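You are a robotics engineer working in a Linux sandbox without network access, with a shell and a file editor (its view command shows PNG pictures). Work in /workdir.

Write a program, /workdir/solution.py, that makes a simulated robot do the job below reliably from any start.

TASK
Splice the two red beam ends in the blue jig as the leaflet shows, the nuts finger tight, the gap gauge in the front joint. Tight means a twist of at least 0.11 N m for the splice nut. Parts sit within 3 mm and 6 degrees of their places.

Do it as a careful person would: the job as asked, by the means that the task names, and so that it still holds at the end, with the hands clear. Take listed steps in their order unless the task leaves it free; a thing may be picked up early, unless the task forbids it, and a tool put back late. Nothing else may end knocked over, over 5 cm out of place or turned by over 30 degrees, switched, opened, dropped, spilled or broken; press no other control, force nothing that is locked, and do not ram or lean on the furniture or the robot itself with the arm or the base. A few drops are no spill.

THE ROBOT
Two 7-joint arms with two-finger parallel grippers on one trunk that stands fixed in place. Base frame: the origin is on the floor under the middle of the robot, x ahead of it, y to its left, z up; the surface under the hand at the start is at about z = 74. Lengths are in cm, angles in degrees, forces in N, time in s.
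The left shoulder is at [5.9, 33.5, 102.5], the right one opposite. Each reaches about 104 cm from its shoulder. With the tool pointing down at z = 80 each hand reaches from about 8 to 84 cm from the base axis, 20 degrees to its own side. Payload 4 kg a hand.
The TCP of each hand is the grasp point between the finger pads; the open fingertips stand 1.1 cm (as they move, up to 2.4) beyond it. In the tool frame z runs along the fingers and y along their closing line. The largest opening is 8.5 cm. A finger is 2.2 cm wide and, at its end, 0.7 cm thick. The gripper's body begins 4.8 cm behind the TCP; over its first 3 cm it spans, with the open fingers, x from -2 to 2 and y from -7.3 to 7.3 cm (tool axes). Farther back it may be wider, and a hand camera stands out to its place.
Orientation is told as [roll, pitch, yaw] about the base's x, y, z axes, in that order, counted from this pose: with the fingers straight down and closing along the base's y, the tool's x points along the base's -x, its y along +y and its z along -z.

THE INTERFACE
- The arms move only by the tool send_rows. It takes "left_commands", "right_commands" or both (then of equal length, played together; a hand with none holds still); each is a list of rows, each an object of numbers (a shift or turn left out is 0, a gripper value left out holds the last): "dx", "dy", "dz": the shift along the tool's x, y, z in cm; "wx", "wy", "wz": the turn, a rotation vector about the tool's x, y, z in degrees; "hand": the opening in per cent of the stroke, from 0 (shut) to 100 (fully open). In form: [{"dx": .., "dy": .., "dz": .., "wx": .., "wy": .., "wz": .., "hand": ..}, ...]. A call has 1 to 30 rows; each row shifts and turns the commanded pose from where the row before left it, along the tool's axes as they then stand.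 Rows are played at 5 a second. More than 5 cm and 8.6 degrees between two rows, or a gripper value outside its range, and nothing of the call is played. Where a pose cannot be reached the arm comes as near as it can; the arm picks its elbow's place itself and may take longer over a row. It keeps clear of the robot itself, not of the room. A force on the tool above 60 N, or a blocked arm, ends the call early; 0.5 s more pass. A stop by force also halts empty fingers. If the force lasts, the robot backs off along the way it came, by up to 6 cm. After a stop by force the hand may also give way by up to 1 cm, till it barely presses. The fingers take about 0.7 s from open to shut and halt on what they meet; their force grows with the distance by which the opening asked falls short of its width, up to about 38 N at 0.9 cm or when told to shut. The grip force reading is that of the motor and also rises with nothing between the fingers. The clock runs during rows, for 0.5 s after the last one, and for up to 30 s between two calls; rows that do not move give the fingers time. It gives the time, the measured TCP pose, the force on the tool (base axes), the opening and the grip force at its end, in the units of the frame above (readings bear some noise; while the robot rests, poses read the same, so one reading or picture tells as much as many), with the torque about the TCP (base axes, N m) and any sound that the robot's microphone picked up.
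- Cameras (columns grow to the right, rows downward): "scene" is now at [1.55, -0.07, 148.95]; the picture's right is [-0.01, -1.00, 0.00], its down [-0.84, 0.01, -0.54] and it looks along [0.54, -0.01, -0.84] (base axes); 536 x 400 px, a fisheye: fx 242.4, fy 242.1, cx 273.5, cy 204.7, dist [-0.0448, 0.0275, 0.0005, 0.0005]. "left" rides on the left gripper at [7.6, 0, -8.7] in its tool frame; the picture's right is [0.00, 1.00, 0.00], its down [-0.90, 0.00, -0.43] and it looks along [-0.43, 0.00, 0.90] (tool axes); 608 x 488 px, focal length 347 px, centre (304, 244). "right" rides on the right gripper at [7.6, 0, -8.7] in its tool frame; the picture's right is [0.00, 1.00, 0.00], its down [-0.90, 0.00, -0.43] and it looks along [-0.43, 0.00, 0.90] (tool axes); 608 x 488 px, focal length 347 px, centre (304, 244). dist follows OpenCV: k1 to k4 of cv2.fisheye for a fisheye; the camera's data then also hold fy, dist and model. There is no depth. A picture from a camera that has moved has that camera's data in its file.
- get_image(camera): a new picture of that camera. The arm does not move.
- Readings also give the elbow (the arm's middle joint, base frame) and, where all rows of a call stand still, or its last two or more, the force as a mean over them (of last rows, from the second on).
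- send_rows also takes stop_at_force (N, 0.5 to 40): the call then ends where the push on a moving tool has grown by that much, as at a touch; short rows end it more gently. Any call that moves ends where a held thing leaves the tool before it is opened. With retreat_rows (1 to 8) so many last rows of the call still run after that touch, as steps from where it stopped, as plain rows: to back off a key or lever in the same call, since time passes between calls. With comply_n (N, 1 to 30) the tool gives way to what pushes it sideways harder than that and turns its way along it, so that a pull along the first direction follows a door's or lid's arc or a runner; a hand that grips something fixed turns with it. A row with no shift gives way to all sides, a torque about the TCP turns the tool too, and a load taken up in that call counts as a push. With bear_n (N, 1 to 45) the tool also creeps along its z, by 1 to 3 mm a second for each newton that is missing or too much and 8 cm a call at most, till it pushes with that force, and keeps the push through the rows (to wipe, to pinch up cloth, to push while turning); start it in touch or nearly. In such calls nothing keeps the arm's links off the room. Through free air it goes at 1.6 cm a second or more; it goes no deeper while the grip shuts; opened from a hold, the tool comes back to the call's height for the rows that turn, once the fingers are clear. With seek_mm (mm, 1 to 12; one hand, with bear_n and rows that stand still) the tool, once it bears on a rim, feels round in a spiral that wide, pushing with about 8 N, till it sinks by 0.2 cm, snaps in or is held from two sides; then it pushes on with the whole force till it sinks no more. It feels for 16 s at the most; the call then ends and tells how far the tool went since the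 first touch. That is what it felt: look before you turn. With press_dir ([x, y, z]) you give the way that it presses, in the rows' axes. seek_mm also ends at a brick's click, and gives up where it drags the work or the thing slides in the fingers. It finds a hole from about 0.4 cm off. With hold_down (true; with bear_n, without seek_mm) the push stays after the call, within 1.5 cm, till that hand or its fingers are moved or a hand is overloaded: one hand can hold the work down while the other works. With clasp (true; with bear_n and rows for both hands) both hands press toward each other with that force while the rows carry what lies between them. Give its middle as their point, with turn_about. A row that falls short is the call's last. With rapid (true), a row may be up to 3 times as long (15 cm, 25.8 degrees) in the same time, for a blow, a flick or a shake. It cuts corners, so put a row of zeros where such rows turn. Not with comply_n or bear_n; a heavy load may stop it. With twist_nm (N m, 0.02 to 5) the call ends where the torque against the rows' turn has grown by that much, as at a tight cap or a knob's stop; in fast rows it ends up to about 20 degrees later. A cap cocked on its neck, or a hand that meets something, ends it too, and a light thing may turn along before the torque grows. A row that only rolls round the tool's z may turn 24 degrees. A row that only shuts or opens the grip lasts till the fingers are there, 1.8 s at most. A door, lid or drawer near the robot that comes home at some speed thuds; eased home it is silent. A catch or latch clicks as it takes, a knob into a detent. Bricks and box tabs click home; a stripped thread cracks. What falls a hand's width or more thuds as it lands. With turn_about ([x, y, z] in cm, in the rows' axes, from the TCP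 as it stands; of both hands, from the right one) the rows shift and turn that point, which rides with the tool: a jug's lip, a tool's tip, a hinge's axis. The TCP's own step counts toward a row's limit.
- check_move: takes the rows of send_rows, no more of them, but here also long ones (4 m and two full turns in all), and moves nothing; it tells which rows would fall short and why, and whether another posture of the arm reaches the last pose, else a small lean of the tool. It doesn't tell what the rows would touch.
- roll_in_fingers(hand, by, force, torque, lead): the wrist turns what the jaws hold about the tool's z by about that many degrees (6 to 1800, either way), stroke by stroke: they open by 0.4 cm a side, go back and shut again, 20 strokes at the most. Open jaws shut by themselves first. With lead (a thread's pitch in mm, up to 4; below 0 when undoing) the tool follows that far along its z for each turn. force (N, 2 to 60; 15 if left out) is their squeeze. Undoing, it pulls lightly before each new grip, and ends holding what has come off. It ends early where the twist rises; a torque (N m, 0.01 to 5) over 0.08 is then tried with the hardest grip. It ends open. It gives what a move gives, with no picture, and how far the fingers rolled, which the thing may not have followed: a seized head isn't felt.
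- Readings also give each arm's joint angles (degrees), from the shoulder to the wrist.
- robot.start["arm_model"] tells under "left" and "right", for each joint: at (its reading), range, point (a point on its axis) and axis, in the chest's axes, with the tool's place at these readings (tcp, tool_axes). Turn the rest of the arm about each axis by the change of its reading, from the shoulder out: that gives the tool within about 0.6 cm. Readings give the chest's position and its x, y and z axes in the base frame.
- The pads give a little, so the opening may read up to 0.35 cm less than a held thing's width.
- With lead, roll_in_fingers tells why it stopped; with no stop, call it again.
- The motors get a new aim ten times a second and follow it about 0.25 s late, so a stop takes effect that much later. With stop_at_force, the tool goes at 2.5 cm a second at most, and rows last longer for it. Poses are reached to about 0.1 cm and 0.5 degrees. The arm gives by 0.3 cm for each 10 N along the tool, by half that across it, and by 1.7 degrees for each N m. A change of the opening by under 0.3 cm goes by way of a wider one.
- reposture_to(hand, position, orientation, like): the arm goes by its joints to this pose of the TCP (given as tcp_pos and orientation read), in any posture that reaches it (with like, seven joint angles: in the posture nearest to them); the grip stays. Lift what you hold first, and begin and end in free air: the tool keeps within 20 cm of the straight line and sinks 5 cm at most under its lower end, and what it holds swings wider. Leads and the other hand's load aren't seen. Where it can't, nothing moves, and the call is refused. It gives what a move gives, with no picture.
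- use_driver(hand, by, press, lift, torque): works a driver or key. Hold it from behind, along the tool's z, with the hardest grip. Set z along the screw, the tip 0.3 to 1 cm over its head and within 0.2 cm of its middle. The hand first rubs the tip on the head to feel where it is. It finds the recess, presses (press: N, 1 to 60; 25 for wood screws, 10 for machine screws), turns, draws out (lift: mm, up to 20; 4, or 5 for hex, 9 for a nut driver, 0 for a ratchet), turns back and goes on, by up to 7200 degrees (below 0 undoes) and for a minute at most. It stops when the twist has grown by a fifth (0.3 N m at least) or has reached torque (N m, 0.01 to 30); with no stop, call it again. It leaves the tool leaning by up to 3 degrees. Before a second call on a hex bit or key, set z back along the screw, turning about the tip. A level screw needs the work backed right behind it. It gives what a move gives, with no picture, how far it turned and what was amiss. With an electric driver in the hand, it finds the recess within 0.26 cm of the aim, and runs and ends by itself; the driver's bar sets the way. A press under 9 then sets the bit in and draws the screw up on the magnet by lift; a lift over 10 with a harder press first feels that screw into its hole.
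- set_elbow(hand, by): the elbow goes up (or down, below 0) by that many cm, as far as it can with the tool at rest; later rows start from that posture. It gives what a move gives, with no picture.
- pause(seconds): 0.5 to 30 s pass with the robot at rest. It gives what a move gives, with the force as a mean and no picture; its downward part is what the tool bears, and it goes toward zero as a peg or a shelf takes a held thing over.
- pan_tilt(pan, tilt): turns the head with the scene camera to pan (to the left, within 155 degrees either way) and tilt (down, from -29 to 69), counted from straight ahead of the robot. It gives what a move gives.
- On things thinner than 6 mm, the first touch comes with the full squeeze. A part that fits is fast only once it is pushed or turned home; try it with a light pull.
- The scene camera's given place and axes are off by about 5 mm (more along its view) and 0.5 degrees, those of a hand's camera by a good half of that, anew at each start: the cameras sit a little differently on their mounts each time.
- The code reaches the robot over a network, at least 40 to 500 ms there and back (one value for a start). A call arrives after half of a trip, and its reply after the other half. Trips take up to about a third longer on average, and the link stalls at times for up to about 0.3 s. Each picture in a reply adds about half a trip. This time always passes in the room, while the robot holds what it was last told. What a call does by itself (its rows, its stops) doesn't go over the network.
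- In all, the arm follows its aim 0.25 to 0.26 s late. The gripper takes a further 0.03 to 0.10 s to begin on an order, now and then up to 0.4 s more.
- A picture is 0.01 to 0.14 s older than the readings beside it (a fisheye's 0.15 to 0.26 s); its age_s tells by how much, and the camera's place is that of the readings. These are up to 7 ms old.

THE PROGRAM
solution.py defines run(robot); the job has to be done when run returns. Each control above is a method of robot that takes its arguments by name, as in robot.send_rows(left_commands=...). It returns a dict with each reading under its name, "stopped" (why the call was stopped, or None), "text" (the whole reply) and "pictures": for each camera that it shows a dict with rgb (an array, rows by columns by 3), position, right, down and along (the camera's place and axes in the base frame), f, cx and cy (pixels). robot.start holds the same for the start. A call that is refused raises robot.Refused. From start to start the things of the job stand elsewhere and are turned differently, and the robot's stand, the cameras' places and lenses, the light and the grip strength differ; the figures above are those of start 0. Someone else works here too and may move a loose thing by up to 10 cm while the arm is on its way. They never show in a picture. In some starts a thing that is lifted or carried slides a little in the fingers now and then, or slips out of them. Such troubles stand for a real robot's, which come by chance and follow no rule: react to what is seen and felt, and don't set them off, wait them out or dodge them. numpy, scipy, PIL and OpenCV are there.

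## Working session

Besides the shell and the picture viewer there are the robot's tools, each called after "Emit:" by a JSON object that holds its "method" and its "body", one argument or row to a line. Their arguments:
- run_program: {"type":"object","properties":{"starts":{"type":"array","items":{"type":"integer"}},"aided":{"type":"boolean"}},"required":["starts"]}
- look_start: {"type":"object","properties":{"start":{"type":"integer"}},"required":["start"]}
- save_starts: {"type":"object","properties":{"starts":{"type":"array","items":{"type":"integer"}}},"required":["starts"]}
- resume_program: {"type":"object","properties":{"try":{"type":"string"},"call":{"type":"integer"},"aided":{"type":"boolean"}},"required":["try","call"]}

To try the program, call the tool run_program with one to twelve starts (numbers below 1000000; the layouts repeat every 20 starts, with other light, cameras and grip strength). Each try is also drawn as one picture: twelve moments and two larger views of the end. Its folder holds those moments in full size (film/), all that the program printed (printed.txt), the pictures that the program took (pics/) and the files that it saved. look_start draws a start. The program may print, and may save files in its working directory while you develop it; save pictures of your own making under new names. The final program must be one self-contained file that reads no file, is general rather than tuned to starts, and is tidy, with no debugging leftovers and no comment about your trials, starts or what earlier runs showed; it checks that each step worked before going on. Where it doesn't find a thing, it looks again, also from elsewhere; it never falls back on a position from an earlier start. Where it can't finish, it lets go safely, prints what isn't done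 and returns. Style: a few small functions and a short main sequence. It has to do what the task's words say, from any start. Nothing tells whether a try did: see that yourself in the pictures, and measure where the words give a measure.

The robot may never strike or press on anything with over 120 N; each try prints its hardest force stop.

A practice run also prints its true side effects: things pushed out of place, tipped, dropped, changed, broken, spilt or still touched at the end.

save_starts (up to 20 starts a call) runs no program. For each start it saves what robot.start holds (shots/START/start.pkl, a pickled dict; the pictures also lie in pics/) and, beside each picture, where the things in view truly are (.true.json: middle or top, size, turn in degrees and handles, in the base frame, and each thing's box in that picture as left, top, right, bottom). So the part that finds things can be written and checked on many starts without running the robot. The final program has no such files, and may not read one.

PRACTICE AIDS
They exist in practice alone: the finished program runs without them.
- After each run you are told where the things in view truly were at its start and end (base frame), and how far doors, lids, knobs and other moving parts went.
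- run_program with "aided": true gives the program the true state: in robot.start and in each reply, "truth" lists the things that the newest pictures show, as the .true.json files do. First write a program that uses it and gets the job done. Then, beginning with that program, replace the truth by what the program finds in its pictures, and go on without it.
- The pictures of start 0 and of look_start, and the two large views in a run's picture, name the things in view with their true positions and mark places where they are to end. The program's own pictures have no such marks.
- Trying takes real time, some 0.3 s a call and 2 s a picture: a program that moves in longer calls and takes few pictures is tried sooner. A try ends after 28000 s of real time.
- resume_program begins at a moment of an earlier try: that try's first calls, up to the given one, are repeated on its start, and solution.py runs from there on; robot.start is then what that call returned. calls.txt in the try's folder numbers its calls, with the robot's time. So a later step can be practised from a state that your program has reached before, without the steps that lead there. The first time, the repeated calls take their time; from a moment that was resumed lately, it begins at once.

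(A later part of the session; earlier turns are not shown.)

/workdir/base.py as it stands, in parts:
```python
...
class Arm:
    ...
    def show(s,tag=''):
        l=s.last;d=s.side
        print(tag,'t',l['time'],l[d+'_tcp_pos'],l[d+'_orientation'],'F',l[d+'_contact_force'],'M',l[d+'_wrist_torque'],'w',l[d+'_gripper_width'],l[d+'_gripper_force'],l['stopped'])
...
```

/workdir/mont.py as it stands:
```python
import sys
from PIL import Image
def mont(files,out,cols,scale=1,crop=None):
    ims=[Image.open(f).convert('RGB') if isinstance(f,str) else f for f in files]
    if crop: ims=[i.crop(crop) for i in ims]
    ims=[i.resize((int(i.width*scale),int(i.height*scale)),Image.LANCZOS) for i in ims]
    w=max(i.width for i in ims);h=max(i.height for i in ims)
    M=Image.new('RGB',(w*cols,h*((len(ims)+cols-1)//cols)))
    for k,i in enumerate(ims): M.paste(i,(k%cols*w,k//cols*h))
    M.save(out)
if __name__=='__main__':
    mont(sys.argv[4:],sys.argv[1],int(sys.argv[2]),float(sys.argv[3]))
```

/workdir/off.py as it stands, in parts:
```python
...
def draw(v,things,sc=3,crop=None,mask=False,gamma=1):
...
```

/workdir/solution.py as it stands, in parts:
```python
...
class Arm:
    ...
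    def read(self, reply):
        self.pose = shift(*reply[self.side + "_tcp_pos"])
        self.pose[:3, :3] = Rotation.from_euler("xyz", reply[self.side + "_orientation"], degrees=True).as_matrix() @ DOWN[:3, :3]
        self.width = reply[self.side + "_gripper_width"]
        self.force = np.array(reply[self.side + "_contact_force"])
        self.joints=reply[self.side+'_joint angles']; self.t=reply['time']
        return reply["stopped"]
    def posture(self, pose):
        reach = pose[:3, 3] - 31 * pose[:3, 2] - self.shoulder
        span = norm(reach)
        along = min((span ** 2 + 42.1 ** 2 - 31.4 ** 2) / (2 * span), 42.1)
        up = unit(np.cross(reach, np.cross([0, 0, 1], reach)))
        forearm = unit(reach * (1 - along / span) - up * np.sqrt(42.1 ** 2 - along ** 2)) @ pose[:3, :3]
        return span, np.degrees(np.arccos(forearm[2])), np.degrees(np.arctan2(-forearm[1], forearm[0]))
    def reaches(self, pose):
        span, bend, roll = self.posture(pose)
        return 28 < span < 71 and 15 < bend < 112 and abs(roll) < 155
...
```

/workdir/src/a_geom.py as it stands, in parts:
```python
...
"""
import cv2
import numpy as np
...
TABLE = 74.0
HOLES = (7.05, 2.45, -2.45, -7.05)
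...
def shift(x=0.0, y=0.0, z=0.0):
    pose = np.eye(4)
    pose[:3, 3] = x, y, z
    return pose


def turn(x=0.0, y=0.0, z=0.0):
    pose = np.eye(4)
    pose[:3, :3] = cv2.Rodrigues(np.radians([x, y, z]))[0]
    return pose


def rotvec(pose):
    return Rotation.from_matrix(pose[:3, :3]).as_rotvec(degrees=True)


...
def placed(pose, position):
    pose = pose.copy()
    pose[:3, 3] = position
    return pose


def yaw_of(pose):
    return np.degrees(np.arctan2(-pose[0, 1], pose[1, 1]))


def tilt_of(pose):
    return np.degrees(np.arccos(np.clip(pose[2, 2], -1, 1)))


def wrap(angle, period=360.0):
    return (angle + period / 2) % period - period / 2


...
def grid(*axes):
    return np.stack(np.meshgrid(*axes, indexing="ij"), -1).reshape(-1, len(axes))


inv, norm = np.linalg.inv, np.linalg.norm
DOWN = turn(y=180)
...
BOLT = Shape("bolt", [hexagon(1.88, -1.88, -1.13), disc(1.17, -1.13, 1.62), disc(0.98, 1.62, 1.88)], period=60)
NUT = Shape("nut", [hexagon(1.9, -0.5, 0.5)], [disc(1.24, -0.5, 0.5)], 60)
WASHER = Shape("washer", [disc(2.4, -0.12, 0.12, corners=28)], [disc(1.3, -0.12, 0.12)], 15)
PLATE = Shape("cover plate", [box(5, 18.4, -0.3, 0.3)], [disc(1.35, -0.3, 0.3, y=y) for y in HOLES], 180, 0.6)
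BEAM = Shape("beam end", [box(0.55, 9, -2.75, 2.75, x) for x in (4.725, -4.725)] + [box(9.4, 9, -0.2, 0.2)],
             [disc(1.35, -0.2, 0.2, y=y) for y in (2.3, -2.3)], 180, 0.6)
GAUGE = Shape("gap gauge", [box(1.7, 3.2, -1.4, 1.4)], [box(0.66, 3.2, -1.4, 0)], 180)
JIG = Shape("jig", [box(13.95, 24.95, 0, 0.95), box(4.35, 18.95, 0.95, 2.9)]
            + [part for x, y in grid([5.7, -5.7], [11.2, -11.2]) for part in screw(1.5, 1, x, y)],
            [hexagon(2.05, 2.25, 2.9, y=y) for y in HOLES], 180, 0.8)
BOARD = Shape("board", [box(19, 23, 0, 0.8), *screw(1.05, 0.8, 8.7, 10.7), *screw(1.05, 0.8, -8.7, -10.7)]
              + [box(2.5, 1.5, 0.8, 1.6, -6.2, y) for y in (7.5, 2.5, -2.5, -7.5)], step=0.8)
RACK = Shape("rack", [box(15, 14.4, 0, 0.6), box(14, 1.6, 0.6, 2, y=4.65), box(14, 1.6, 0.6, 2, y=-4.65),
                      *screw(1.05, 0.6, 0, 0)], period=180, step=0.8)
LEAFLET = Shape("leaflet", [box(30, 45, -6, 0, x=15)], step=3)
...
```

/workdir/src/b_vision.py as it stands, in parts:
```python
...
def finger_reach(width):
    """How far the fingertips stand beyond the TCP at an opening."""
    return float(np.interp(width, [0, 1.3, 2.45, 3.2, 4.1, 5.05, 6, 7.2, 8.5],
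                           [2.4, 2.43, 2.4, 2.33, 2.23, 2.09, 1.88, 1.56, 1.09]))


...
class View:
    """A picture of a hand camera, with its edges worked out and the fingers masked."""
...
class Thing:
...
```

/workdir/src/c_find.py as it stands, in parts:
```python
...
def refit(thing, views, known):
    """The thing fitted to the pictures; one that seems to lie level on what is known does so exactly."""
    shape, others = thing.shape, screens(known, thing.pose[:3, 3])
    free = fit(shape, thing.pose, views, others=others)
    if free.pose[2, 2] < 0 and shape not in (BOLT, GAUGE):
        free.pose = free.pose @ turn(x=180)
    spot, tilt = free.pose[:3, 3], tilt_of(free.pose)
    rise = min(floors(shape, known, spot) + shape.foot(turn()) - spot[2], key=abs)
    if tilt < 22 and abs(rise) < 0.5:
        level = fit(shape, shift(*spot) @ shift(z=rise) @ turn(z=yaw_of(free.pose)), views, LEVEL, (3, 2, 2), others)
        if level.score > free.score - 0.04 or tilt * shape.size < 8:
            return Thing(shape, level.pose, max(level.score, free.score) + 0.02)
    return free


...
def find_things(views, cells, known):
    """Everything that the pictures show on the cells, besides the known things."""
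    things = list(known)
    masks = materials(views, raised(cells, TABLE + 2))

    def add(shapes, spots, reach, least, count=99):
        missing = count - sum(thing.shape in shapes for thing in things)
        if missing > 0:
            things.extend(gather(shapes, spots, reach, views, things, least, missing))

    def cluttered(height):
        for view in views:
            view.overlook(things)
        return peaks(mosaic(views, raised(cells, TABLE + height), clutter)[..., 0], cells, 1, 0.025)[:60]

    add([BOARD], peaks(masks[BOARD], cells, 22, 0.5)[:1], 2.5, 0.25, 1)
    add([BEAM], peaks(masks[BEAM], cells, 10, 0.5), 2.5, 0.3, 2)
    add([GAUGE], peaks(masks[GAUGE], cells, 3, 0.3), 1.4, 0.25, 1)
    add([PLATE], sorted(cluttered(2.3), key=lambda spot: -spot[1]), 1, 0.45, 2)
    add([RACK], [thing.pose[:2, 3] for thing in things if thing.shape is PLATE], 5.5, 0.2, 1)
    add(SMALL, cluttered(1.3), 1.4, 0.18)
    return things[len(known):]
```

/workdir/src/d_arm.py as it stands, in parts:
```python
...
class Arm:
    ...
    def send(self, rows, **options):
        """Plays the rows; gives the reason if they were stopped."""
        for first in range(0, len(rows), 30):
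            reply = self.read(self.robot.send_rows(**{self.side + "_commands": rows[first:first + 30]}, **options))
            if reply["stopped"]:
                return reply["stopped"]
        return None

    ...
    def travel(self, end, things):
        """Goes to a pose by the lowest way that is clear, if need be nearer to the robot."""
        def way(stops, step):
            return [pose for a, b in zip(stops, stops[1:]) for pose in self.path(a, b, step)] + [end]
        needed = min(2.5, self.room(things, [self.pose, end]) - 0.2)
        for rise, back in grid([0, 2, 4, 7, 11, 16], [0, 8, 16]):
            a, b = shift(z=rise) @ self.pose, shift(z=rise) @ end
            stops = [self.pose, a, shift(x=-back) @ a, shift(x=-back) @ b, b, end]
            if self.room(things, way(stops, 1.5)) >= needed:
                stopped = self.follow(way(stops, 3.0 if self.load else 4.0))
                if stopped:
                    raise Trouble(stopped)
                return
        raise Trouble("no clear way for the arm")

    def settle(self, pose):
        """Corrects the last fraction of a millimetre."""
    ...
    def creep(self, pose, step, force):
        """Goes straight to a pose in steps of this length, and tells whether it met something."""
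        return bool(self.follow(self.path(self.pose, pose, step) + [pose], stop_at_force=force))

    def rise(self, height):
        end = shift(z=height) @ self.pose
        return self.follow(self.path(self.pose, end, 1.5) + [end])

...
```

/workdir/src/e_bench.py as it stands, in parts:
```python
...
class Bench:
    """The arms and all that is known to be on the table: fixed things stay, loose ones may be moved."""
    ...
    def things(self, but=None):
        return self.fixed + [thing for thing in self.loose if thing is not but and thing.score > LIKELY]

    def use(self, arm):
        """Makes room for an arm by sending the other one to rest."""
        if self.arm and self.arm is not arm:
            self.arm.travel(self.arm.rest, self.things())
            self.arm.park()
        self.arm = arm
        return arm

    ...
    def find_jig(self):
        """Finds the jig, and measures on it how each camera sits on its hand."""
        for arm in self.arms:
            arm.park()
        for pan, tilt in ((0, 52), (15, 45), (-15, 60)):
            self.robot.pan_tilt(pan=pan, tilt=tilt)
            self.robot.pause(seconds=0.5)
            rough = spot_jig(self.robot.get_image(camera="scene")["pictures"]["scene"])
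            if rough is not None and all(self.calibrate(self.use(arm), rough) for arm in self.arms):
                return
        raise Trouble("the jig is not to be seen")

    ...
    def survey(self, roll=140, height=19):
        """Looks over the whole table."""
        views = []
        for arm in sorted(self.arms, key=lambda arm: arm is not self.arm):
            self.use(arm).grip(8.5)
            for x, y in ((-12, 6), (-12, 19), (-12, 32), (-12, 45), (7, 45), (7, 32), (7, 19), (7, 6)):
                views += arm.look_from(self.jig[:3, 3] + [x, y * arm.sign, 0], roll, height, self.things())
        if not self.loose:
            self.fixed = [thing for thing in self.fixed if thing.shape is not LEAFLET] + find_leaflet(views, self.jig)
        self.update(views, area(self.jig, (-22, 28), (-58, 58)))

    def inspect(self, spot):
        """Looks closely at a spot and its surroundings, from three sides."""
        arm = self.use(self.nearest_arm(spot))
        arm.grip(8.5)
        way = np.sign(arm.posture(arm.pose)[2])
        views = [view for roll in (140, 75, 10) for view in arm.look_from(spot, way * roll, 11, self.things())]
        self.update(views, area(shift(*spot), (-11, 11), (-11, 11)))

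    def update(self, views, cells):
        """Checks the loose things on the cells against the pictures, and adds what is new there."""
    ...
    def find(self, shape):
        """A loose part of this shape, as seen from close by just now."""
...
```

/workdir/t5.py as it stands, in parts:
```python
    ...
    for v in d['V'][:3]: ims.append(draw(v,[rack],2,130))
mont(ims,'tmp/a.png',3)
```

```bash
cd /workdir && python - <<'E'
p='/workdir/src/c_find.py'; s=open(p).read()
s=s.replace('''    add([RACK], [thing.pose[:2, 3] for thing in things if thing.shape is PLATE], 5.5, 0.2, 1)
''','''    plates = [thing.pose[:2, 3] for thing in things if thing.shape is PLATE]
    add([RACK], [(a + b) / 2 for a, b in zip(plates, plates[1:])], 3, 0.25, 1)
''')
open(p,'w').write(s)
E
sed -i 's/(-58, 58)/(-55, 55)/' src/e_bench.py
cat > src/f_task.py <<'E'


# ---------------------------------------------------------------- handling parts

# For each part: its width between the pads, how much wider the jaws open, the fingertips' height over its
# middle, the headings of the grip, the leans of the hand, and how deep it sinks into its seat.
Handling = namedtuple("Handling", "width spare tips headings leans depth")
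HANDLING = {
    BOLT: Handling(1.2, 1.6, -0.75, range(0, 360, 15), [0], 0.65),
    PLATE: Handling(5.0, 1.0, -0.2, [90, 270], [0, 8, -8, 14, -14], 3.0),
    BEAM: Handling(0.57, 1.6, 0.45, [90, 270], [0, 8, -8, 16, -16, 24, -24], 2.4),
    WASHER: Handling(2.4, 0.8, -0.1, range(0, 360, 15), [0], 1.4),
    NUT: Handling(1.9, 0.9, -0.25, range(0, 360, 60), [0], 1.15),
    GAUGE: Handling(1.7, 1.2, -0.3, [90, 270], [0, 10, -10], 1.4),
}


def grips(shape):
    """The ways to hold a part for fitting it: poses of the tool in the part's frame."""
    how = HANDLING[shape]
    return [shift(x, 0, how.tips + 1.1 * abs(np.sin(np.radians(lean)))) @ turn(z=heading) @ turn(y=lean) @ DOWN
            @ shift(z=-finger_reach(how.width))
            for lean in how.leans for heading in how.headings for x in ([4.725, -4.725] if shape is BEAM else [0])]


def alike(shape, pose):
    return [pose @ turn(z=angle) for angle in range(0, 360, shape.period)]


def plan_fitting(bench, part, seat):
    """The arm, grip and seat that bring a part home with the most room and the least lean."""
    how, plans = HANDLING[part.shape], []
    for arm in bench.arms:
        for grip in grips(part.shape):
            tool = part.pose @ grip
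            seats = [pose for pose in alike(part.shape, seat) if arm.reaches(shift(z=5) @ pose @ grip)]
            if seats and arm.reaches(tool):
                room = arm.room(bench.things(but=part), [shift(z=z) @ tool for z in (0.4, 2, 4)], how.width + how.spare)
                home = min(seats, key=lambda pose: abs(arm.posture(pose @ grip)[2] - 90))
                cost = (180 - tilt_of(grip) + 3 * (arm is not bench.arm) - 30 * min(room, 0.4) - 3 * min(room, 1.5)
                        + abs(arm.posture(tool)[2] - 90) / 100)
                plans += [(cost, arm, grip, home)] * int(room > 0.1)
    return min(plans, key=lambda plan: plan[0])[1:] if plans else None


def pick(bench, arm, part, grip):
    how = HANDLING[part.shape]
    bench.use(arm).travel(shift(z=6) @ part.pose @ grip, bench.things())
    arm.send([{}])
    view = arm.look()
    again = fit(part.shape, part.pose, [view], LEVEL)
    log("last look", (again.pose - part.pose)[:3, 3], yaw_of(again.pose) - yaw_of(part.pose), again.score)
    part.pose = again.pose
    tool = part.pose @ grip
    arm.grip(how.width + how.spare)
    above = shift(z=0.6) @ tool
    log("down", arm.creep(above, 0.5, 6))
    arm.settle(above)
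    log("down2", arm.creep(tool, 0.15, 4), (arm.pose - tool)[:3, 3], rotvec(inv(tool) @ arm.pose))
    arm.grip(0)
    arm.load = Thing(part.shape, inv(arm.pose) @ part.pose)
    log("gripped", arm.width, arm.force, arm.load.pose[:3, 3])
    bench.loose.remove(part)
    arm.rise(6)
    log("lifted", arm.width, arm.force)


def check_load(arm):
    view = arm.look()
    seen = fit(arm.load.shape, arm.pose @ arm.load.pose, [view])
    change = inv(arm.pose) @ seen.pose
    log("in hand", (change - arm.load.pose)[:3, 3], rotvec(change @ inv(arm.load.pose)), seen.score, arm.width)
    keep(arm, view)


def insert(bench, arm, seat):
    shape = arm.load.shape
    how = HANDLING[shape]
    home = seat @ inv(arm.load.pose)
    arm.travel(shift(z=how.depth + 3) @ home, bench.things())
    arm.send([{}])
    check_load(arm)
    above = shift(z=how.depth + 0.3) @ home
    log("down", arm.creep(above, 0.5, 6))
    arm.settle(above)
    log("above", (arm.pose - above)[:3, 3], rotvec(inv(above) @ arm.pose))
    check_load(arm)
    log("touch", arm.creep(shift(z=-0.5) @ home, 0.12, 4), (arm.pose - home)[:3, 3], arm.force)
    if shape is NUT:
        check_load(arm)
        for _ in range(3):
            reply = arm.call("roll_in_fingers", by=1800, force=15, torque=0.16, lead=1.75)
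            log("roll", reply["text"], (arm.pose - home)[:3, 3])
            if reply["stopped"]:
                break
    elif arm.pose[2, 3] - home[2, 3] > 0.25:
        log("seek", arm.send([{}] * 3, bear_n=8, seek_mm=3), (arm.pose - home)[:3, 3], arm.force)
        log("touch", arm.creep(placed(arm.pose, [*arm.pose[:2, 3], home[2, 3] - 0.5]), 0.12, 4), (arm.pose - home)[:3, 3], arm.force)
    arm.grip(how.width + how.spare)
    arm.load = None
    arm.rise(6)
    arm.grip(8.5)
    view = arm.look()
    seen = fit(shape, seat, [view], others=bench.fixed)
    log("placed", (seen.pose - seat)[:3, 3], rotvec(seen.pose @ inv(seat)), seen.score)
    keep(arm, view, Thing(shape, seat))
    bench.fixed.append(Thing(shape, seat))


def install(bench, shape, seat):
    part = bench.find(shape)
    log("found", shape.name, part.pose[:3, 3], yaw_of(part.pose), tilt_of(part.pose), part.score)
    arm, grip, seat = plan_fitting(bench, part, bench.jig @ seat)
    pick(bench, arm, part, grip)
    insert(bench, arm, seat)


# The leaflet's steps: each part with its seat in the jig's frame.
STEPS = ([(BOLT, shift(0, y, 4.13)) for y in HOLES] + [(PLATE, shift(0, 0, 3.3))]
         + [(BEAM, shift(0, y, 3.8)) for y in (-4.75, 4.75)] + [(PLATE, shift(0, 0, 4.3))]
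         + [(WASHER, shift(0, y, 4.73)) for y in HOLES] + [(NUT, shift(0, y, 5.35)) for y in HOLES]
         + [(GAUGE, shift(-4.72, 0, 6.55))])
E
cat > dev.py <<'E'


# ================= DEV
import pickle,glob,time,traceback,sys
np.set_printoptions(suppress=True,precision=2,linewidth=200)
SHAPES={s.name:s for s in (BOLT,NUT,WASHER,PLATE,BEAM,GAUGE,JIG,BOARD,RACK,LEAFLET)}
class G: n=0; t=0; last=None; truth=[]; pic=None; k=0
def log(*a):
    s=' '.join('%.2f'%x if isinstance(x,(float,np.floating)) else str(x) for x in a)
    open('log.txt','a').write(f'[{G.n} {G.t:.0f}s] {s}\n')
class Proxy:
    def __init__(s,r): s.r=r; s.start=r.start; s.Refused=r.Refused
    def __getattr__(s,name):
        def call(**k):
            rep=getattr(s.r,name)(**k); G.n+=1; G.t=rep.get('time',G.t); G.last=rep
            if name=='get_image': G.truth=rep.get('truth',[]); G.pic=list(rep['pictures'].values())[0]
            open('replies.txt','a').write(f'## {G.n} {name} {({a:(b if "commands" not in a else (len(b),b[0])) for a,b in k.items()})}\n{rep["text"] if name!="get_image" else ""}\n')
            if rep.get('stopped') and 'stop_at_force' not in k: log('  stopped:',rep['stopped'])
            return rep
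        return call
def pack(T): return [(t.shape.name,t.pose,t.score) for t in T]
def unpack(T): return [Thing(SHAPES[n],p,s) for n,p,s in T]
_look=Arm.look
def look(arm):
    v=_look(arm); v.n=G.n
    P=dict(G.pic); P['rgb']=cv2.imencode('.png',P['rgb'])[1]
    pickle.dump(dict(P=P,side=arm.side,bias=arm.bias,mount=arm.mount,pose=arm.pose,width=arm.width,truth=G.truth,by=[f.name for f in traceback.extract_stack()[-6:-1]],
        load=pack([arm.load] if arm.load else []),fixed=pack(G.b.fixed),loose=pack(G.b.loose)),open(f'v{G.n:04d}.pkl','wb'))
    return v
Arm.look=look
def keep(arm,view,thing=None):
    pose=thing.pose if thing else arm.pose@arm.load.pose; sh=(thing or arm.load).shape
    for T in G.truth:
        if sh.name in T['name'] and norm(pose[:3,3]-T['centre'])<2: log('   truth-believed',T['centre']-pose[:3,3],'yaw',float(wrap(T['yaw']+90-yaw_of(pose),sh.period)),'tilt',T['tilt'])
def save(b,step):
    pickle.dump(dict(n=G.n,step=step,jig=b.jig,fixed=pack(b.fixed),loose=pack(b.loose),arm=b.arms.index(b.arm),
        arms=[dict(mount=a.mount,bias=a.bias,pose=a.pose,width=a.width) for a in b.arms],start={k:v for k,v in b.robot.start.items() if k!='pictures'}),open(f'state{step}.pkl','wb'))
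    log('=== STATE',step,'call',G.n)
def run(robot):
    robot=Proxy(robot); first=0
    try:
        if RESUME:
            S=pickle.load(open(glob.glob(f'/workdir/runs/{RESUME[0]}/state{RESUME[1]}.pkl')[0],'rb')); robot.start=S['start']
            G.b=b=Bench(robot); G.n=S['n']; first=S['step']; b.jig=S['jig']; b.fixed=unpack(S['fixed']); b.loose=unpack(S['loose']); b.arm=b.arms[S['arm']]
            for a,d in zip(b.arms,S['arms']): a.__dict__.update(d)
        else:
            G.b=b=Bench(robot); b.find_jig(); b.survey()
            log('jig',b.jig[:2,3],yaw_of(b.jig),[(a.mount[:3,3],rotvec(a.mount)) for a in b.arms])
            log(' '.join(f'{t.shape.name[:4]}{t.score*100:.0f}' for t in b.fixed+b.loose if t.score>.25))
            save(b,0)
        for i in range(first,LAST):
            install(b,*STEPS[i]); save(b,i+1)
        log('END')
    except Exception:
        log(traceback.format_exc())
E
cat > build.py <<'E'
import sys,glob
src=''.join(open(f).read() for f in sorted(glob.glob('/workdir/src/*.py')))
if sys.argv[1]!='final':
    src+=open('/workdir/dev.py').read()+f'\nLAST={int(sys.argv[1])}\nRESUME={tuple(sys.argv[2:4])!r}\n'
    if len(sys.argv)>4: src+=open(sys.argv[4]).read()
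compile(src,'s','exec'); open('/workdir/solution.py','w').write(src); print(src.count('\n'),'lines')
E
sed -i 's/^import cv2$/from collections import namedtuple\n\nimport cv2/' src/a_geom.py; python build.py 8
```

```text
1007 lines
```

Emit:
{"method": "run_program", "body": {
  "starts": [0],
  "aided": true
}}

```text
start 0: the program ran to its end; ended at 189 s after 121 calls; force stops 0; side effects: none; picture: runs/008_start0/film.png
truly, at the start (base frame, cm): splice bolt middle [56.4, -4.1, 76.9], turned 151.0 degrees; splice washer middle [55.8, -22.2, 74.9], turned -76.0 degrees; splice bolt middle [41.8, -22.8, 75.9], turned 109.0 degrees; splice washer middle [48.7, -26.0, 75.7], turned -90.0 degrees; splice bolt middle [74.1, -26.6, 75.9], turned 39.0 degrees; splice washer middle [55.2, -29.8, 74.9], turned -60.0 degrees; splice bolt middle [56.9, -9.9, 76.9], turned 75.0 degrees; splice washer middle [48.7, -36.0, 75.7], turned -90.0 degrees; cover plate middle [44.0, 27.0, 76.3], turned -90.0 degrees; beam end middle [71.0, 39.1, 76.7], turned -65.0 degrees; cover plate middle [53.0, 27.0, 76.3], turned -90.0 degrees; beam end middle [68.8, 21.5, 76.7], turned -113.0 degrees; gap gauge middle [43.9, -11.6, 75.4], turned -155.0 degrees; splice nut middle [54.7, -16.4, 75.0], turned 159.0 degrees; splice nut middle [60.1, -30.0, 75.3], turned -98.0 degrees; splice nut middle [59.7, -35.5, 75.3], turned -68.0 degrees
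truly, at the end (base frame, cm): splice bolt middle [56.4, -4.1, 76.9], turned 151.0 degrees; splice bolt middle [51.6, 4.5, 75.9], turned -16.0 degrees; cover plate middle [44.0, 27.0, 76.3], turned -90.0 degrees; beam end middle [71.0, 39.1, 76.7], turned -65.0 degrees; cover plate middle [53.0, 27.0, 76.3], turned -90.0 degrees; beam end middle [68.8, 21.5, 76.7], turned -113.0 degrees; gap gauge middle [43.9, -11.6, 75.4], turned -155.0 degrees; leaflet middle [90.7, -1.2, 87.3], turned -87.0 degrees
```

```bash
cd /workdir; cat runs/008_start0/log.txt | cut -c1-330
```

```text
[96 111s] jig [60.06  0.05] 0.11 [(array([-0.03,  0.04, -0.1 ]), array([0.06, 0.03, 0.17])), (array([ 0.16, -0.12,  0.1 ]), array([-0.08, -0.02,  0.13]))]
[96 111s] jig100 leaf100 boar53 rack41 beam60 beam59 gap 61 cove69 cove63 wash68 wash68 wash68 wash67 nut58 nut55 nut55 bolt54 bolt52 bolt50 nut48 bolt47 nut34 nut34 nut30 bolt30 bolt30 nut27
[96 111s] === STATE 0 call 96
[108 151s] found bolt [56.97 -9.86 76.83] -15.79 0.00 0.43
[111 170s] last look [-0.06 -0.    0.  ] 1.65 0.40
[113 174s] down False
[118 180s] down2 False [ 0.01 -0.03  0.03] [-0.    0.1   0.23]
[119 181s] gripped 1.14 [-1.1  0.6 -0.8] [ 0.   -0.04  1.71]
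[120 183s] lifted 1.14 [-1.2 -0.1 -0.1]
[121 189s]   stopped: stopped in row 27 (right hand): the held thing left the tool; the commanded pose is now the measured one
[121 189s] Traceback (most recent call last):
  File "solution.py", line 1001, in run
    install(b,*STEPS[i]); save(b,i+1)
    ~~~~~~~^^^^^^^^^^^^^
  File "solution.py", line 942, in install
    insert(bench, arm, seat)
    ~~~~~~^^^^^^^^^^^^^^^^^^
  File "solution.py", line 907, in insert
    arm.travel(shift(z=how.depth + 3) @ home, bench.things())
    ~~~~~~~~~~^^^^^^^^^^^^^^^^^^^^^^^^^^^^^^^^^^^^^^^^^^^^^^^
  File "solution.py", line 688, in travel
    raise Trouble(stopped)
<run_path>.Trouble: stopped in row 27 (right hand): the held thing left the tool; the commanded pose is now the measured one
```

```bash
cd /workdir && wc -l src/*; grep -A30 '^## 119' runs/008_start0/replies.txt | grep -v '^left\|^chest\|^head' | cut -c1-260;  grep -A22 '^## 121' runs/008_start0/replies.txt | grep -v '^left\|^chest\|^head' | cut -c1-260; sed -n 96,121p runs/008_start0/calls.txt | tr '\n' ';'
```

```text
  181 src/a_geom.py
  214 src/b_vision.py
  201 src/c_find.py
  129 src/d_arm.py
  102 src/e_bench.py
  122 src/f_task.py
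  949 total
## 119 send_rows {'right_commands': (2, {'hand': 0.0})}
time: 181.2
right_tcp_pos: [56.9, -10.05, 78.54]
right_orientation: [0.0, 0.1, -149.5]
right_contact_force: [-1.1, 0.6, -0.8]
right_mean force: [0.03, 0.04, 0.29]
right_wrist_torque: [0.01, 0.01, 0.02]
right_gripper_width: 1.14
right_gripper_force: 37.9
right_joint angles: [30.1, 49.4, 10.7, 81.5, -10.7, 50.0, 14.3]
right_elbow: [33.9, -17.41, 129.99]
right joints allow a turn about the tool's z of: [220.0, -210.0]
## 120 send_rows {'right_commands': (5, {'dx': 0.002617992542802483, 'dy': 6.302514066192089e-12, 'dz': -1.4999977153699433, 'wx': 1.4209256030299138e-16, 'wy': -5.729826379440303e-08, 'wz': 2.417456859094875e-14})}
time: 182.7
## 121 send_rows {'right_commands': (28, {'dx': -2.2944476790205073, 'dy': -1.3589043231031965, 'dz': 3.510081114654895e-12, 'wx': 2.408882946322523e-10, 'wy': 2.3057567416348867e-10, 'wz': 4.1344686279461214e-14})}
time: 188.7
right_tcp_pos: [56.19, 6.91, 83.57]
right_orientation: [-0.1, 0.1, 104.5]
right_contact_force: [0.4, -1.4, -0.7]
right_wrist_torque: [0.16, 0.08, -0.01]
right_gripper_width: 0.0
right_gripper_force: 28.8
right_joint angles: [53.1, 59.0, 37.5, 56.7, -32.9, 73.3, -96.6]
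right_elbow: [28.72, -4.31, 123.72]
right joints allow a turn about the tool's z of: [90.0, -310.0]
stopped in row 27 (right hand): the held thing left the tool; the commanded pose is now the measured one
96 111.5 s get_image;97 137.4 s send_rows;98 138.2 s reposture_to;99 139.1 s send_rows;100 142.5 s send_rows;101 143.2 s send_rows;102 143.3 s get_image;103 146.2 s send_rows;104 147.0 s send_rows;105 147.1 s get_image;106 149.9 s send_rows;107 150.7 s send_rows;108 150.8 s get_image;109 169.1 s send_rows;110 169.9 s send_rows;111 170.0 s get_image;112 171.4 s send_rows;113 174.4 s send_rows;114 175.3 s send_rows;115 176.3 s send_rows;116 177.3 s send_rows;117 178.2 s send_rows;118 179.8 s send_rows;119 181.2 s send_rows;120 182.7 s send_rows;121 188.7 s send_rows;
```

View /workdir/runs/008_start0/film.png

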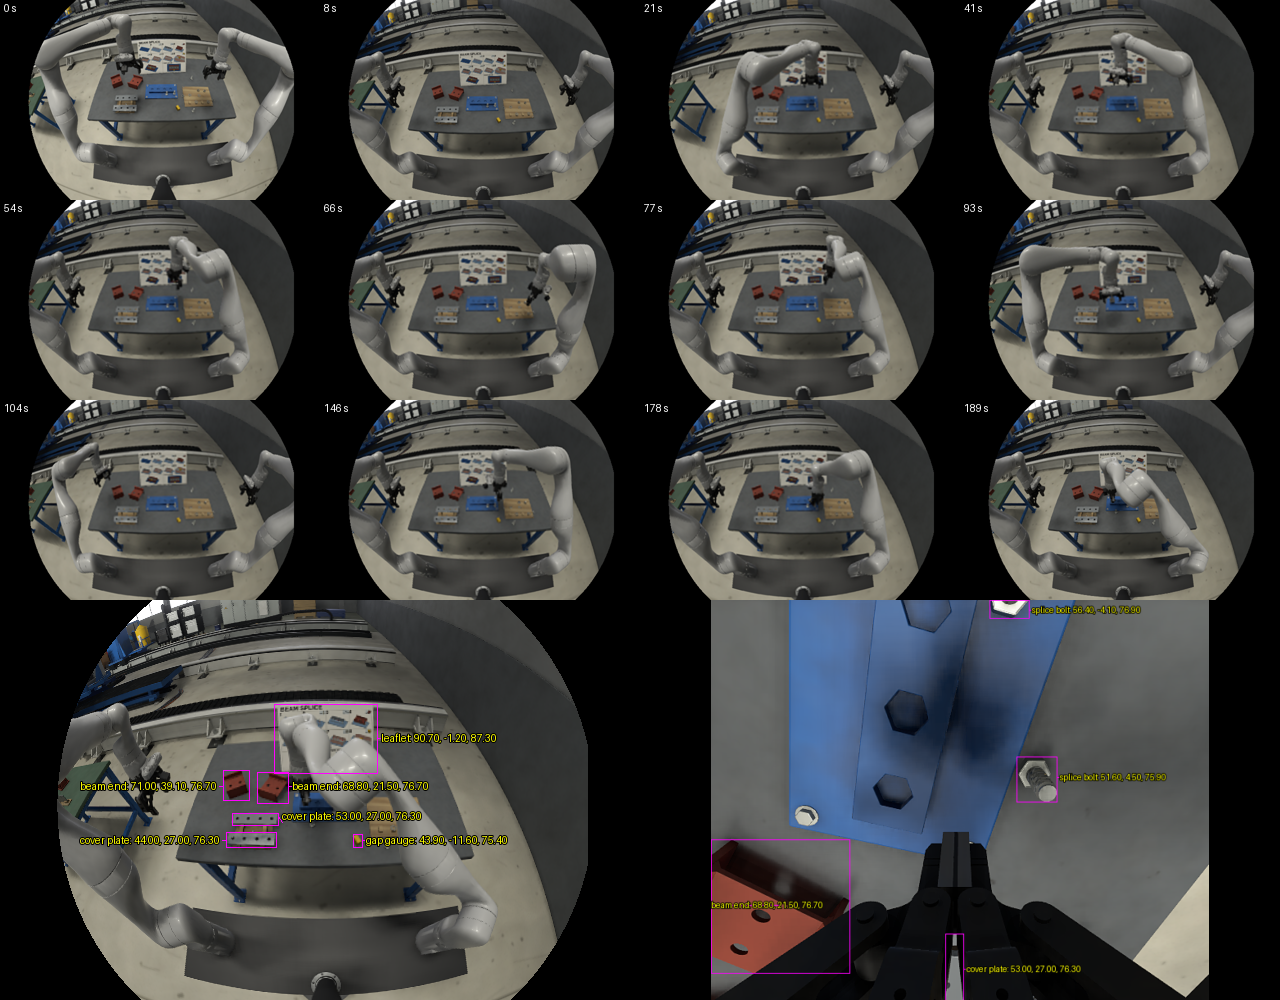

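```bash
cd /workdir && python - <<'E'
p='/workdir/src/f_task.py'; s=open(p).read()
a=s.index('def install('); b=s.index("# The leaflet's steps")
s=s[:a]+'''def install(bench, shape, seat):
    for _ in range(5):
        part = bench.find(shape)
        log("found", shape.name, part.pose[:3, 3], yaw_of(part.pose), tilt_of(part.pose), part.score)
        arm, grip, home = plan_fitting(bench, part, bench.jig @ seat)
        try:
            pick(bench, arm, part, grip)
            return insert(bench, arm, home)
        except Trouble as trouble:
            log("TROUBLE", trouble)
            arm.load = None
            arm.rise(5)
            bench.inspect(np.r_[arm.pose[:2, 3], TABLE + 1])


'''+s[b:]
open(p,'w').write(s)
p='/workdir/src/d_arm.py'; s=open(p).read()
s=s.replace("for rise, back in grid([0, 2, 4, 7, 11, 16], [0, 8, 16]):","for rise, back in sorted(grid([0, 2, 4, 7, 11, 16], [0, 8, 16]), key=sum):")
open(p,'w').write(s)
E
python build.py 8 008_start0 0
```

```text
1014 lines
```

Emit:
{"method": "resume_program", "body": {
  "try": "008_start0",
  "call": 96,
  "aided": true
}}

```text
start 0: the program ran to its end; ended at 627 s after 271 calls; force stops 0; side effects: none; picture: runs/009_start0/film.png
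truly, at the start (base frame, cm): splice bolt middle [56.4, -4.1, 76.9], turned 151.0 degrees; splice washer middle [55.8, -22.2, 74.9], turned -76.0 degrees; splice bolt middle [41.8, -22.8, 75.9], turned 109.0 degrees; splice washer middle [48.7, -26.0, 75.7], turned -90.0 degrees; splice bolt middle [74.1, -26.6, 75.9], turned 39.0 degrees; splice washer middle [55.2, -29.8, 74.9], turned -60.0 degrees; splice bolt middle [56.9, -9.9, 76.9], turned 75.0 degrees; splice washer middle [48.7, -36.0, 75.7], turned -90.0 degrees; cover plate middle [44.0, 27.0, 76.3], turned -90.0 degrees; beam end middle [71.0, 39.1, 76.7], turned -65.0 degrees; cover plate middle [53.0, 27.0, 76.3], turned -90.0 degrees; beam end middle [68.8, 21.5, 76.7], turned -113.0 degrees; gap gauge middle [43.9, -11.6, 75.4], turned -155.0 degrees; splice nut middle [54.7, -16.4, 75.0], turned 159.0 degrees; splice nut middle [60.1, -30.0, 75.3], turned -98.0 degrees; splice nut middle [59.7, -35.5, 75.3], turned -68.0 degrees
truly, at the end (base frame, cm): splice bolt middle [60.0, -2.5, 78.1], turned 89.0 degrees; splice bolt middle [60.0, 2.4, 78.1], turned 149.0 degrees; splice bolt middle [60.0, -7.1, 78.1], turned 30.0 degrees; splice bolt middle [62.7, 13.2, 75.3], turned -37.0 degrees; cover plate middle [60.1, 0.0, 77.3], turned -90.0 degrees; beam end middle [60.0, 4.8, 77.8], turned -90.0 degrees; cover plate middle [60.0, -0.1, 78.3], turned -90.0 degrees; beam end middle [60.0, -4.8, 77.8], turned -90.0 degrees; gap gauge middle [43.9, -11.6, 75.4], turned -155.0 degrees; splice nut middle [50.7, -41.3, 74.5], turned 162.0 degrees; leaflet middle [90.7, -1.2, 87.3], turned -87.0 degrees
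```

```bash
cd /workdir; cat runs/009_start0/log.txt | cut -c1-330
```

```text
[108 128s] found bolt [57.   -9.87 76.83] 43.99 0.00 0.41
[111 147s] last look [-0.07 -0.03  0.  ] 2.64 0.34
[113 152s] down False
[118 157s] down2 False [-0.03 -0.04  0.04] [-0.2 -0.   0.2]
[119 158s] gripped 1.17 [-0.6  0.4  0.2] [ 0.04 -0.01  1.64]
[120 160s] lifted 1.17 [-0.1 -0.3  0.3]
[122 166s]   stopped: stopped in row 1 (right hand): the held thing left the tool; the commanded pose is now the measured one
[123 166s] in hand [0. 0. 0.] [-0. -0.  0.] -0.02 0.01
[124 168s] down False
[128 172s] above [-0.03  0.06 -0.01] [-0.1   0.1  -0.03]
[129 172s] in hand [-0.11  0.08  0.01] [ 0.46 -1.54  6.39] 0.01 0.01
[130 176s] touch False [-0.01  0.08 -0.42] [-0.6 -0.1  0.9]
[134 180s] placed [ 0.34 -0.43  0.92] [-1.25  5.78 -1.34] 0.11
[134 180s] === STATE 1 call 134
[144 192s] found bolt [ 41.87 -22.74  75.88] 19.12 0.00 0.51
[147 216s] last look [-0.01  0.02  0.  ] 1.55 0.42
[149 221s] down False
[154 227s] down2 False [-0.02 -0.03 -0.03] [0.1  0.   0.24]
[155 228s] gripped 1.11 [-0.2  0.4 -0.2] [-0.03 -0.02  1.65]
[156 229s] lifted 1.11 [ 0.3  0.  -0.7]
[159 234s] in hand [-0.02  0.04 -0.  ] [-0.3   0.4   0.51] 0.31 1.11
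[159 234s]    truth-believed [-0.08 -0.16  0.02] yaw -1.27 tilt 0
[160 236s] down False
[161 237s] above [-0.02  0.    0.01] [ 0.2  -0.   -0.17]
[162 237s] in hand [-0.02  0.03 -0.06] [-0.16  0.15  0.46] 0.32 1.11
[162 237s]    truth-believed [-0.04 -0.11  0.01] yaw -1.27 tilt 0
[163 240s] touch True [-0.    0.04 -0.04] [-0.9  0.2 -0.7]
[167 245s] placed [-0.09  0.11 -0.28] [-1.15 -1.04  1.02] 0.49
[167 245s]    truth-believed [-0.06 -0.1  -0.03] yaw -1.11 tilt 0
[167 245s] === STATE 2 call 167
[177 257s] found bolt [56.47 -4.03 76.83] 4.15 0.00 0.50
[180 274s] last look [-0.05 -0.01  0.  ] -1.30 0.50
[182 279s] down False
[187 285s] down2 False [ 0.07  0.01 -0.06] [0.1  0.   0.12]
[188 286s] gripped 1.15 [ 0.1 -0.3  0.8] [-0.07  0.    1.63]
[189 288s] lifted 1.15 [-0.2  0.6 -1.3]
[192 292s] in hand [-0.04 -0.02  0.1 ] [0.15 2.39 2.58] 0.32 1.15
[192 292s]    truth-believed [-0.03 -0.21  0.03] yaw -2.46 tilt 0
[193 294s] down False
[196 297s] above [ 0.03  0.01 -0.01] [-0.1   0.2   0.15]
[197 297s] in hand [-0.04 -0.01  0.11] [-0.42  1.61  1.68] 0.30 1.15
[197 297s]    truth-believed [ 0.01 -0.2   0.03] yaw -1.96 tilt 0
[198 300s] touch True [-0.05  0.08 -0.1 ] [-0.1  0.2  0.5]
[202 304s] placed [-0.07  0.16 -0.35] [-1.65 -1.02 -1.19] 0.51
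[202 304s]    truth-believed [-0.07 -0.1  -0.03] yaw -2.11 tilt 0
[202 304s] === STATE 3 call 202
[212 316s] found bolt [ 74.19 -26.51  75.88] 71.22 0.00 0.46
[215 335s] last look [0.   0.02 0.  ] -1.65 0.41
[217 340s] down False
[218 341s] down2 False [ 0.05 -0.01  0.  ] [-0.    0.    0.13]
[219 343s] gripped 1.15 [ 0.8 -1.   0.1] [-0.02  0.06  1.71]
[220 344s] lifted 1.15 [ 0.5  0.5 -0.8]
[223 348s] in hand [-0.11 -0.2   0.13] [1.79 1.62 4.15] 0.34 1.15
[223 348s]    truth-believed [ 0.06 -0.12  0.03] yaw -0.26 tilt 0
[224 350s] down False
[225 351s] above [-0.01  0.01  0.03] [0.2  0.   0.34]
[226 351s] in hand [ 0.02 -0.14 -0.09] [-0.1  -0.54  2.41] 0.27 1.15
[226 351s]    truth-believed [ 0.03 -0.11 -0.01] yaw -0.76 tilt 0
[227 354s] touch True [-0.07  0.03 -0.04] [-0.8  1.4  0.8]
[231 358s] placed [ 0.05  0.3  -0.53] [-3.19  0.47  3.23] 0.50
[231 358s]    truth-believed [-0.07 -0.1  -0.03] yaw -1.11 tilt 0
[231 358s] === STATE 4 call 231
[243 377s] found cover plate [44.04 27.06 76.3 ] 0.06 0.00 0.64
[246 398s] last look [ 0.02  0.01 -0.  ] -0.03 0.65
[248 402s] down False
[253 407s] down2 False [ 0.04 -0.02  0.14] [ 0.   -0.1   0.23]
[254 409s] gripped 5.02 [0.4 0.  0.4] [0.   0.04 2.02]
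[255 411s] lifted 5.02 [-0.4 -0.2 -3.5]
[258 414s] in hand [ 0.03 -0.09  0.01] [-0.14 -0.48 -0.17] 0.55 5.02
[258 414s]    truth-believed [ 0.05 -0.05  0.05] yaw -0.03 tilt 0
[259 416s] down False
[263 420s] above [ 0.02  0.05 -0.04] [-0.3  -0.1   0.08]
[264 420s] in hand [ 0.01 -0.08  0.03] [ 0.73 -0.43 -0.2 ] 0.58 5.02
[264 420s]    truth-believed [ 0.03 -0.1  -0.06] yaw -0.03 tilt 0
[265 427s] touch True [ 0.03  0.04 -0.01] [-0.5  0.1 -3. ]
[269 431s] placed [ 0.08  0.01 -0.06] [ 0.56 -0.52  0.09] 0.61
[269 431s]    truth-believed [ 0.04 -0.05  0.  ] yaw -0.11 tilt 0
[269 431s] === STATE 5 call 269
[279 443s] found beam end [68.86 21.59 76.75] 156.86 0.00 0.63
[282 466s] last look [ 0.02  0.01 -0.  ] 0.05 0.61
[284 471s] down False
[287 474s] down2 False [-0.01 -0.12  0.06] [-0.    0.    0.11]
[288 476s] gripped 0.62 [-2.3  0.7  1. ] [-0.13 -4.72  2.95]
[289 478s] lifted 0.62 [-0.4 -0.1 -8.6]
[292 482s] in hand [ 0.02 -0.02  0.14] [-1.02 -0.06 -0.03] 0.53 0.62
[292 482s]    truth-believed [-0.02 -0.07 -0.15] yaw -0.21 tilt 1
[293 484s] down False
[297 488s] above [ 0.03 -0.01  0.02] [-0.  -0.1 -0.1]
[298 488s] in hand [0.   0.01 0.15] [-0.99 -0.11 -0.02] 0.52 0.62
[298 488s]    truth-believed [-0.1  -0.1  -0.12] yaw -0.21 tilt 1
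[299 494s] touch True [-0.08 -0.01  0.07] [ 0.2  0.6 -5.6]
[303 498s] placed [-0.05 -0.04 -0.04] [ 0.12 -0.53  0.24] 0.57
[303 498s]    truth-believed [-0.07 -0.1   0.  ] yaw -0.11 tilt 0
[303 498s] === STATE 6 call 303
[313 511s] found beam end [71.09 39.12 76.75] 25.45 0.00 0.65
[316 528s] last look [ 0.01 -0.02 -0.  ] -0.09 0.60
[318 532s] down False
[321 536s] down2 False [ 0.04  0.01 -0.  ] [-0.2   0.1   0.26]
[322 537s] gripped 0.63 [-0.1 -1.1  0.8] [0.   4.71 2.93]
[323 539s] lifted 0.58 [ 0.2  0.2 -6.1]
[326 543s] in hand [-0.08 -0.07  0.2 ] [ 1.19  0.03 -0.04] 0.50 0.58
[326 543s]    truth-believed [ 0.   -0.05 -0.18] yaw -0.06 tilt 1
[327 545s] down False
[331 549s] above [-0.07  0.02 -0.05] [-0.1   0.1  -0.05]
[332 549s] in hand [-0.07 -0.05  0.21] [ 1.43 -0.19  0.18] 0.50 0.58
[332 549s]    truth-believed [ 0.03 -0.   -0.16] yaw -0.16 tilt 2
[333 555s] touch True [-0.08 -0.04  0.12] [ 0.   0.1 -5.5]
[337 559s] placed [-0.01  0.07 -0.06] [ 0.15  0.42 -0.39] 0.55
[337 559s]    truth-believed [-0.05  0.    0.  ] yaw -0.11 tilt 0
[337 559s] === STATE 7 call 337
[347 571s] found cover plate [53.05 27.05 76.3 ] -179.92 0.00 0.64
[350 598s] last look [-0.01  0.   -0.  ] 0.02 0.64
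[352 602s] down False
[354 605s] down2 False [-0.1   0.08  0.12] [ 0.1 -0.2  0.1]
[355 607s] gripped 5.01 [-0.7 -1.1  0.1] [ 0.03 -0.08  2.03]
[356 608s] lifted 5.01 [ 0.4  0.3 -3.1]
[359 612s] in hand [0.04 0.03 0.03] [-0.56 -0.27 -0.19] 0.55 5.01
[359 612s]    truth-believed [-0.09 -0.15  0.05] yaw 0.30 tilt 0
[360 615s] down False
[361 616s] above [ 0.02 -0.02  0.02] [-0.3  -0.1  -0.09]
[362 616s] in hand [ 0.06  0.04 -0.  ] [ 1.06 -0.2  -0.11] 0.58 5.01
[362 616s]    truth-believed [-0.07 -0.13 -0.02] yaw -0.20 tilt 0
[363 623s] touch True [ 0.07 -0.01  0.  ] [-0.2  0.5 -2.3]
[367 627s] placed [ 0.01 -0.07 -0.02] [ 0.21 -0.7   0.21] 0.66
[367 627s]    truth-believed [ 0.04 -0.05 -1.  ] yaw -0.11 tilt 0
[367 627s]    truth-believed [-0.06 -0.15  0.  ] yaw -0.11 tilt 0
[367 627s] === STATE 8 call 367
[367 627s] END
```

```bash
cd /workdir && head -2 runs/009_start0/calls.txt; tail -2 runs/009_start0/calls.txt; cat > x1.py <<'E'
STEPS=STEPS[:8]+STEPS[9:12]+STEPS[13:]
E
cat > show.py <<'E'
# show.py run n[:crop[:scale]] ...   draws saved views with load / fixed things
from off import *
SHAPES={s.name:s for s in (BOLT,NUT,WASHER,PLATE,BEAM,GAUGE,JIG,BOARD,RACK,LEAFLET)}
def unpack(T): return [Thing(SHAPES[n],p,s) for n,p,s in T]
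def loadview(f):
    d=pickle.load(open(f,'rb')); d['P']['rgb']=cv2.imdecode(d['P']['rgb'],1)
    v=View(d['P'],NS(**d)); v.d=NS(**d); v.fixed=unpack(d['fixed']); v.loose=unpack(d['loose']); v.n=int(f[-8:-4])
    v.load=[Thing(t.shape,d['pose']@t.pose) for t in unpack(d['load'])]
    return v
def rv(run,n): return loadview(glob.glob(f'runs/{run}*/v{int(n):04d}.pkl' if '_' not in run else f'runs/{run.replace("_","_start")}/v{int(n):04d}.pkl')[0])
if __name__=='__main__':
    ims=[]; mode=sys.argv[2]
    for n in sys.argv[3:]:
        v=rv(sys.argv[1],n); T=(v.load if 'l' in mode else [])+([t for t in v.fixed+v.loose if t.shape is not LEAFLET and t.score>.3] if 'a' in mode else [])
        if 'h' in mode: ims.append(draw(v,T,3,gamma=.7).crop((224*3,215*3,384*3,345*3)))
        else: ims.append(draw(v,T,2,gamma=.8).resize((520,417),Image.LANCZOS))
    mont(ims,'tmp/a.png',min(3,len(ims)))
E
python show.py 009 hl 159 162 192 197 223 226; python build.py 15 009_start0 8 x1.py
```

```text
1 2.7 s reposture_to
2 6.0 s reposture_to
366 626.7 s send_rows
367 626.8 s get_image
1015 lines
```

View /workdir/tmp/a.png

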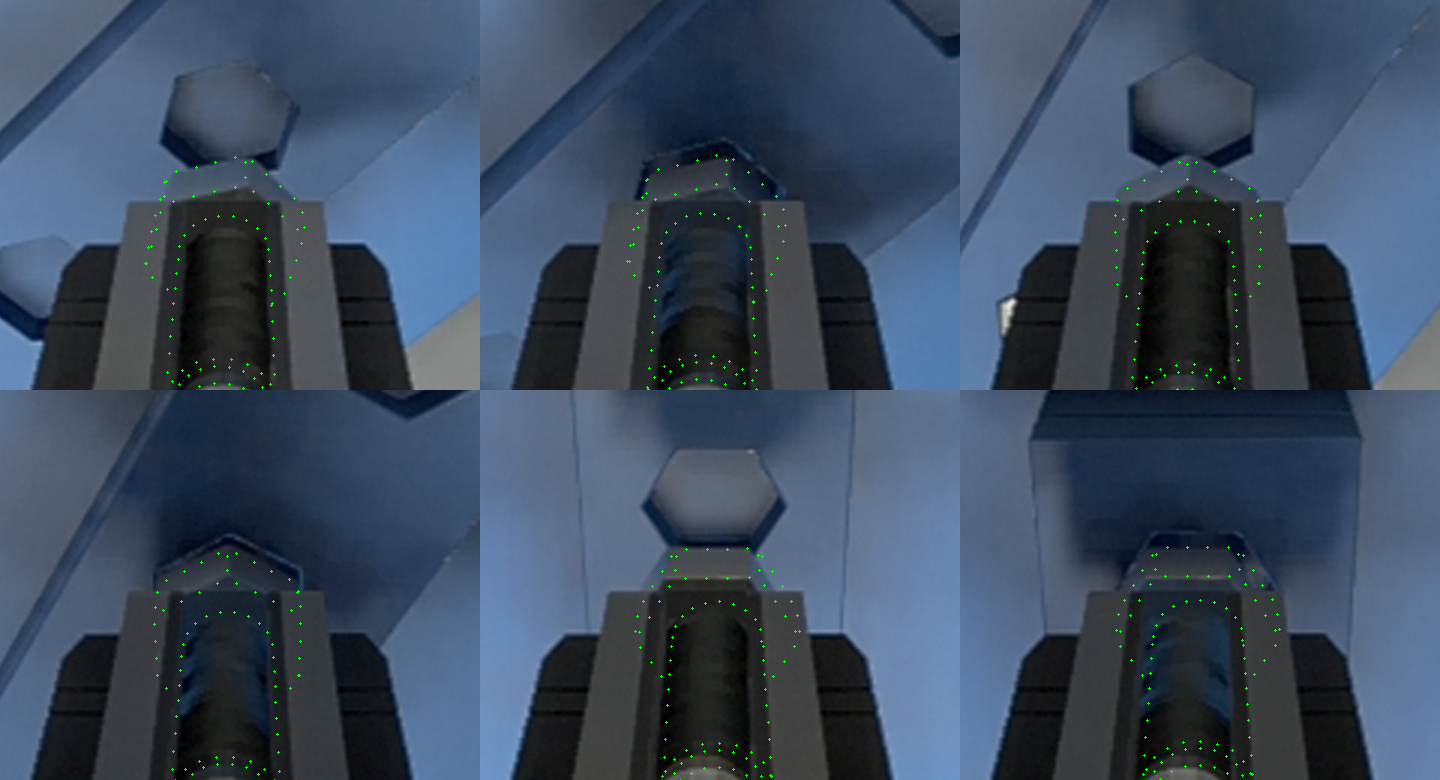

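Emit:
{"method": "resume_program", "body": {
  "try": "009_start0",
  "call": 367,
  "aided": true
}}

```text
start 0: the program ran to its end; ended at 859 s after 118 calls; force stops 0; side effects: none; picture: runs/010_start0/film.png
truly, at the start (base frame, cm): splice bolt middle [56.4, -4.1, 76.9], turned 151.0 degrees; splice washer middle [55.8, -22.2, 74.9], turned -76.0 degrees; splice bolt middle [41.8, -22.8, 75.9], turned 109.0 degrees; splice washer middle [48.7, -26.0, 75.7], turned -90.0 degrees; splice bolt middle [74.1, -26.6, 75.9], turned 39.0 degrees; splice washer middle [55.2, -29.8, 74.9], turned -60.0 degrees; splice bolt middle [56.9, -9.9, 76.9], turned 75.0 degrees; splice washer middle [48.7, -36.0, 75.7], turned -90.0 degrees; cover plate middle [44.0, 27.0, 76.3], turned -90.0 degrees; beam end middle [71.0, 39.1, 76.7], turned -65.0 degrees; cover plate middle [53.0, 27.0, 76.3], turned -90.0 degrees; beam end middle [68.8, 21.5, 76.7], turned -113.0 degrees; gap gauge middle [43.9, -11.6, 75.4], turned -155.0 degrees; splice nut middle [54.7, -16.4, 75.0], turned 159.0 degrees; splice nut middle [60.1, -30.0, 75.3], turned -98.0 degrees; splice nut middle [59.7, -35.5, 75.3], turned -68.0 degrees
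truly, at the end (base frame, cm): splice bolt middle [60.0, 2.4, 78.1], turned 150.0 degrees; splice washer middle [48.7, -26.0, 75.7], turned -90.0 degrees; splice washer middle [55.9, -29.8, 74.9], turned -52.0 degrees; splice bolt middle [60.0, 7.0, 78.1], turned -26.0 degrees; cover plate middle [46.1, 23.3, 76.3], turned -90.0 degrees; beam end middle [71.0, 39.1, 76.7], turned -65.0 degrees; cover plate middle [53.2, 26.8, 76.3], turned -95.0 degrees; beam end middle [68.8, 21.5, 76.7], turned -113.0 degrees; gap gauge middle [43.9, -11.6, 75.4], turned -155.0 degrees; splice nut middle [60.1, -30.0, 75.3], turned -98.0 degrees; splice nut middle [59.7, -35.5, 75.3], turned -68.0 degrees; splice nut middle [50.7, -41.3, 74.5], turned 162.0 degrees
```

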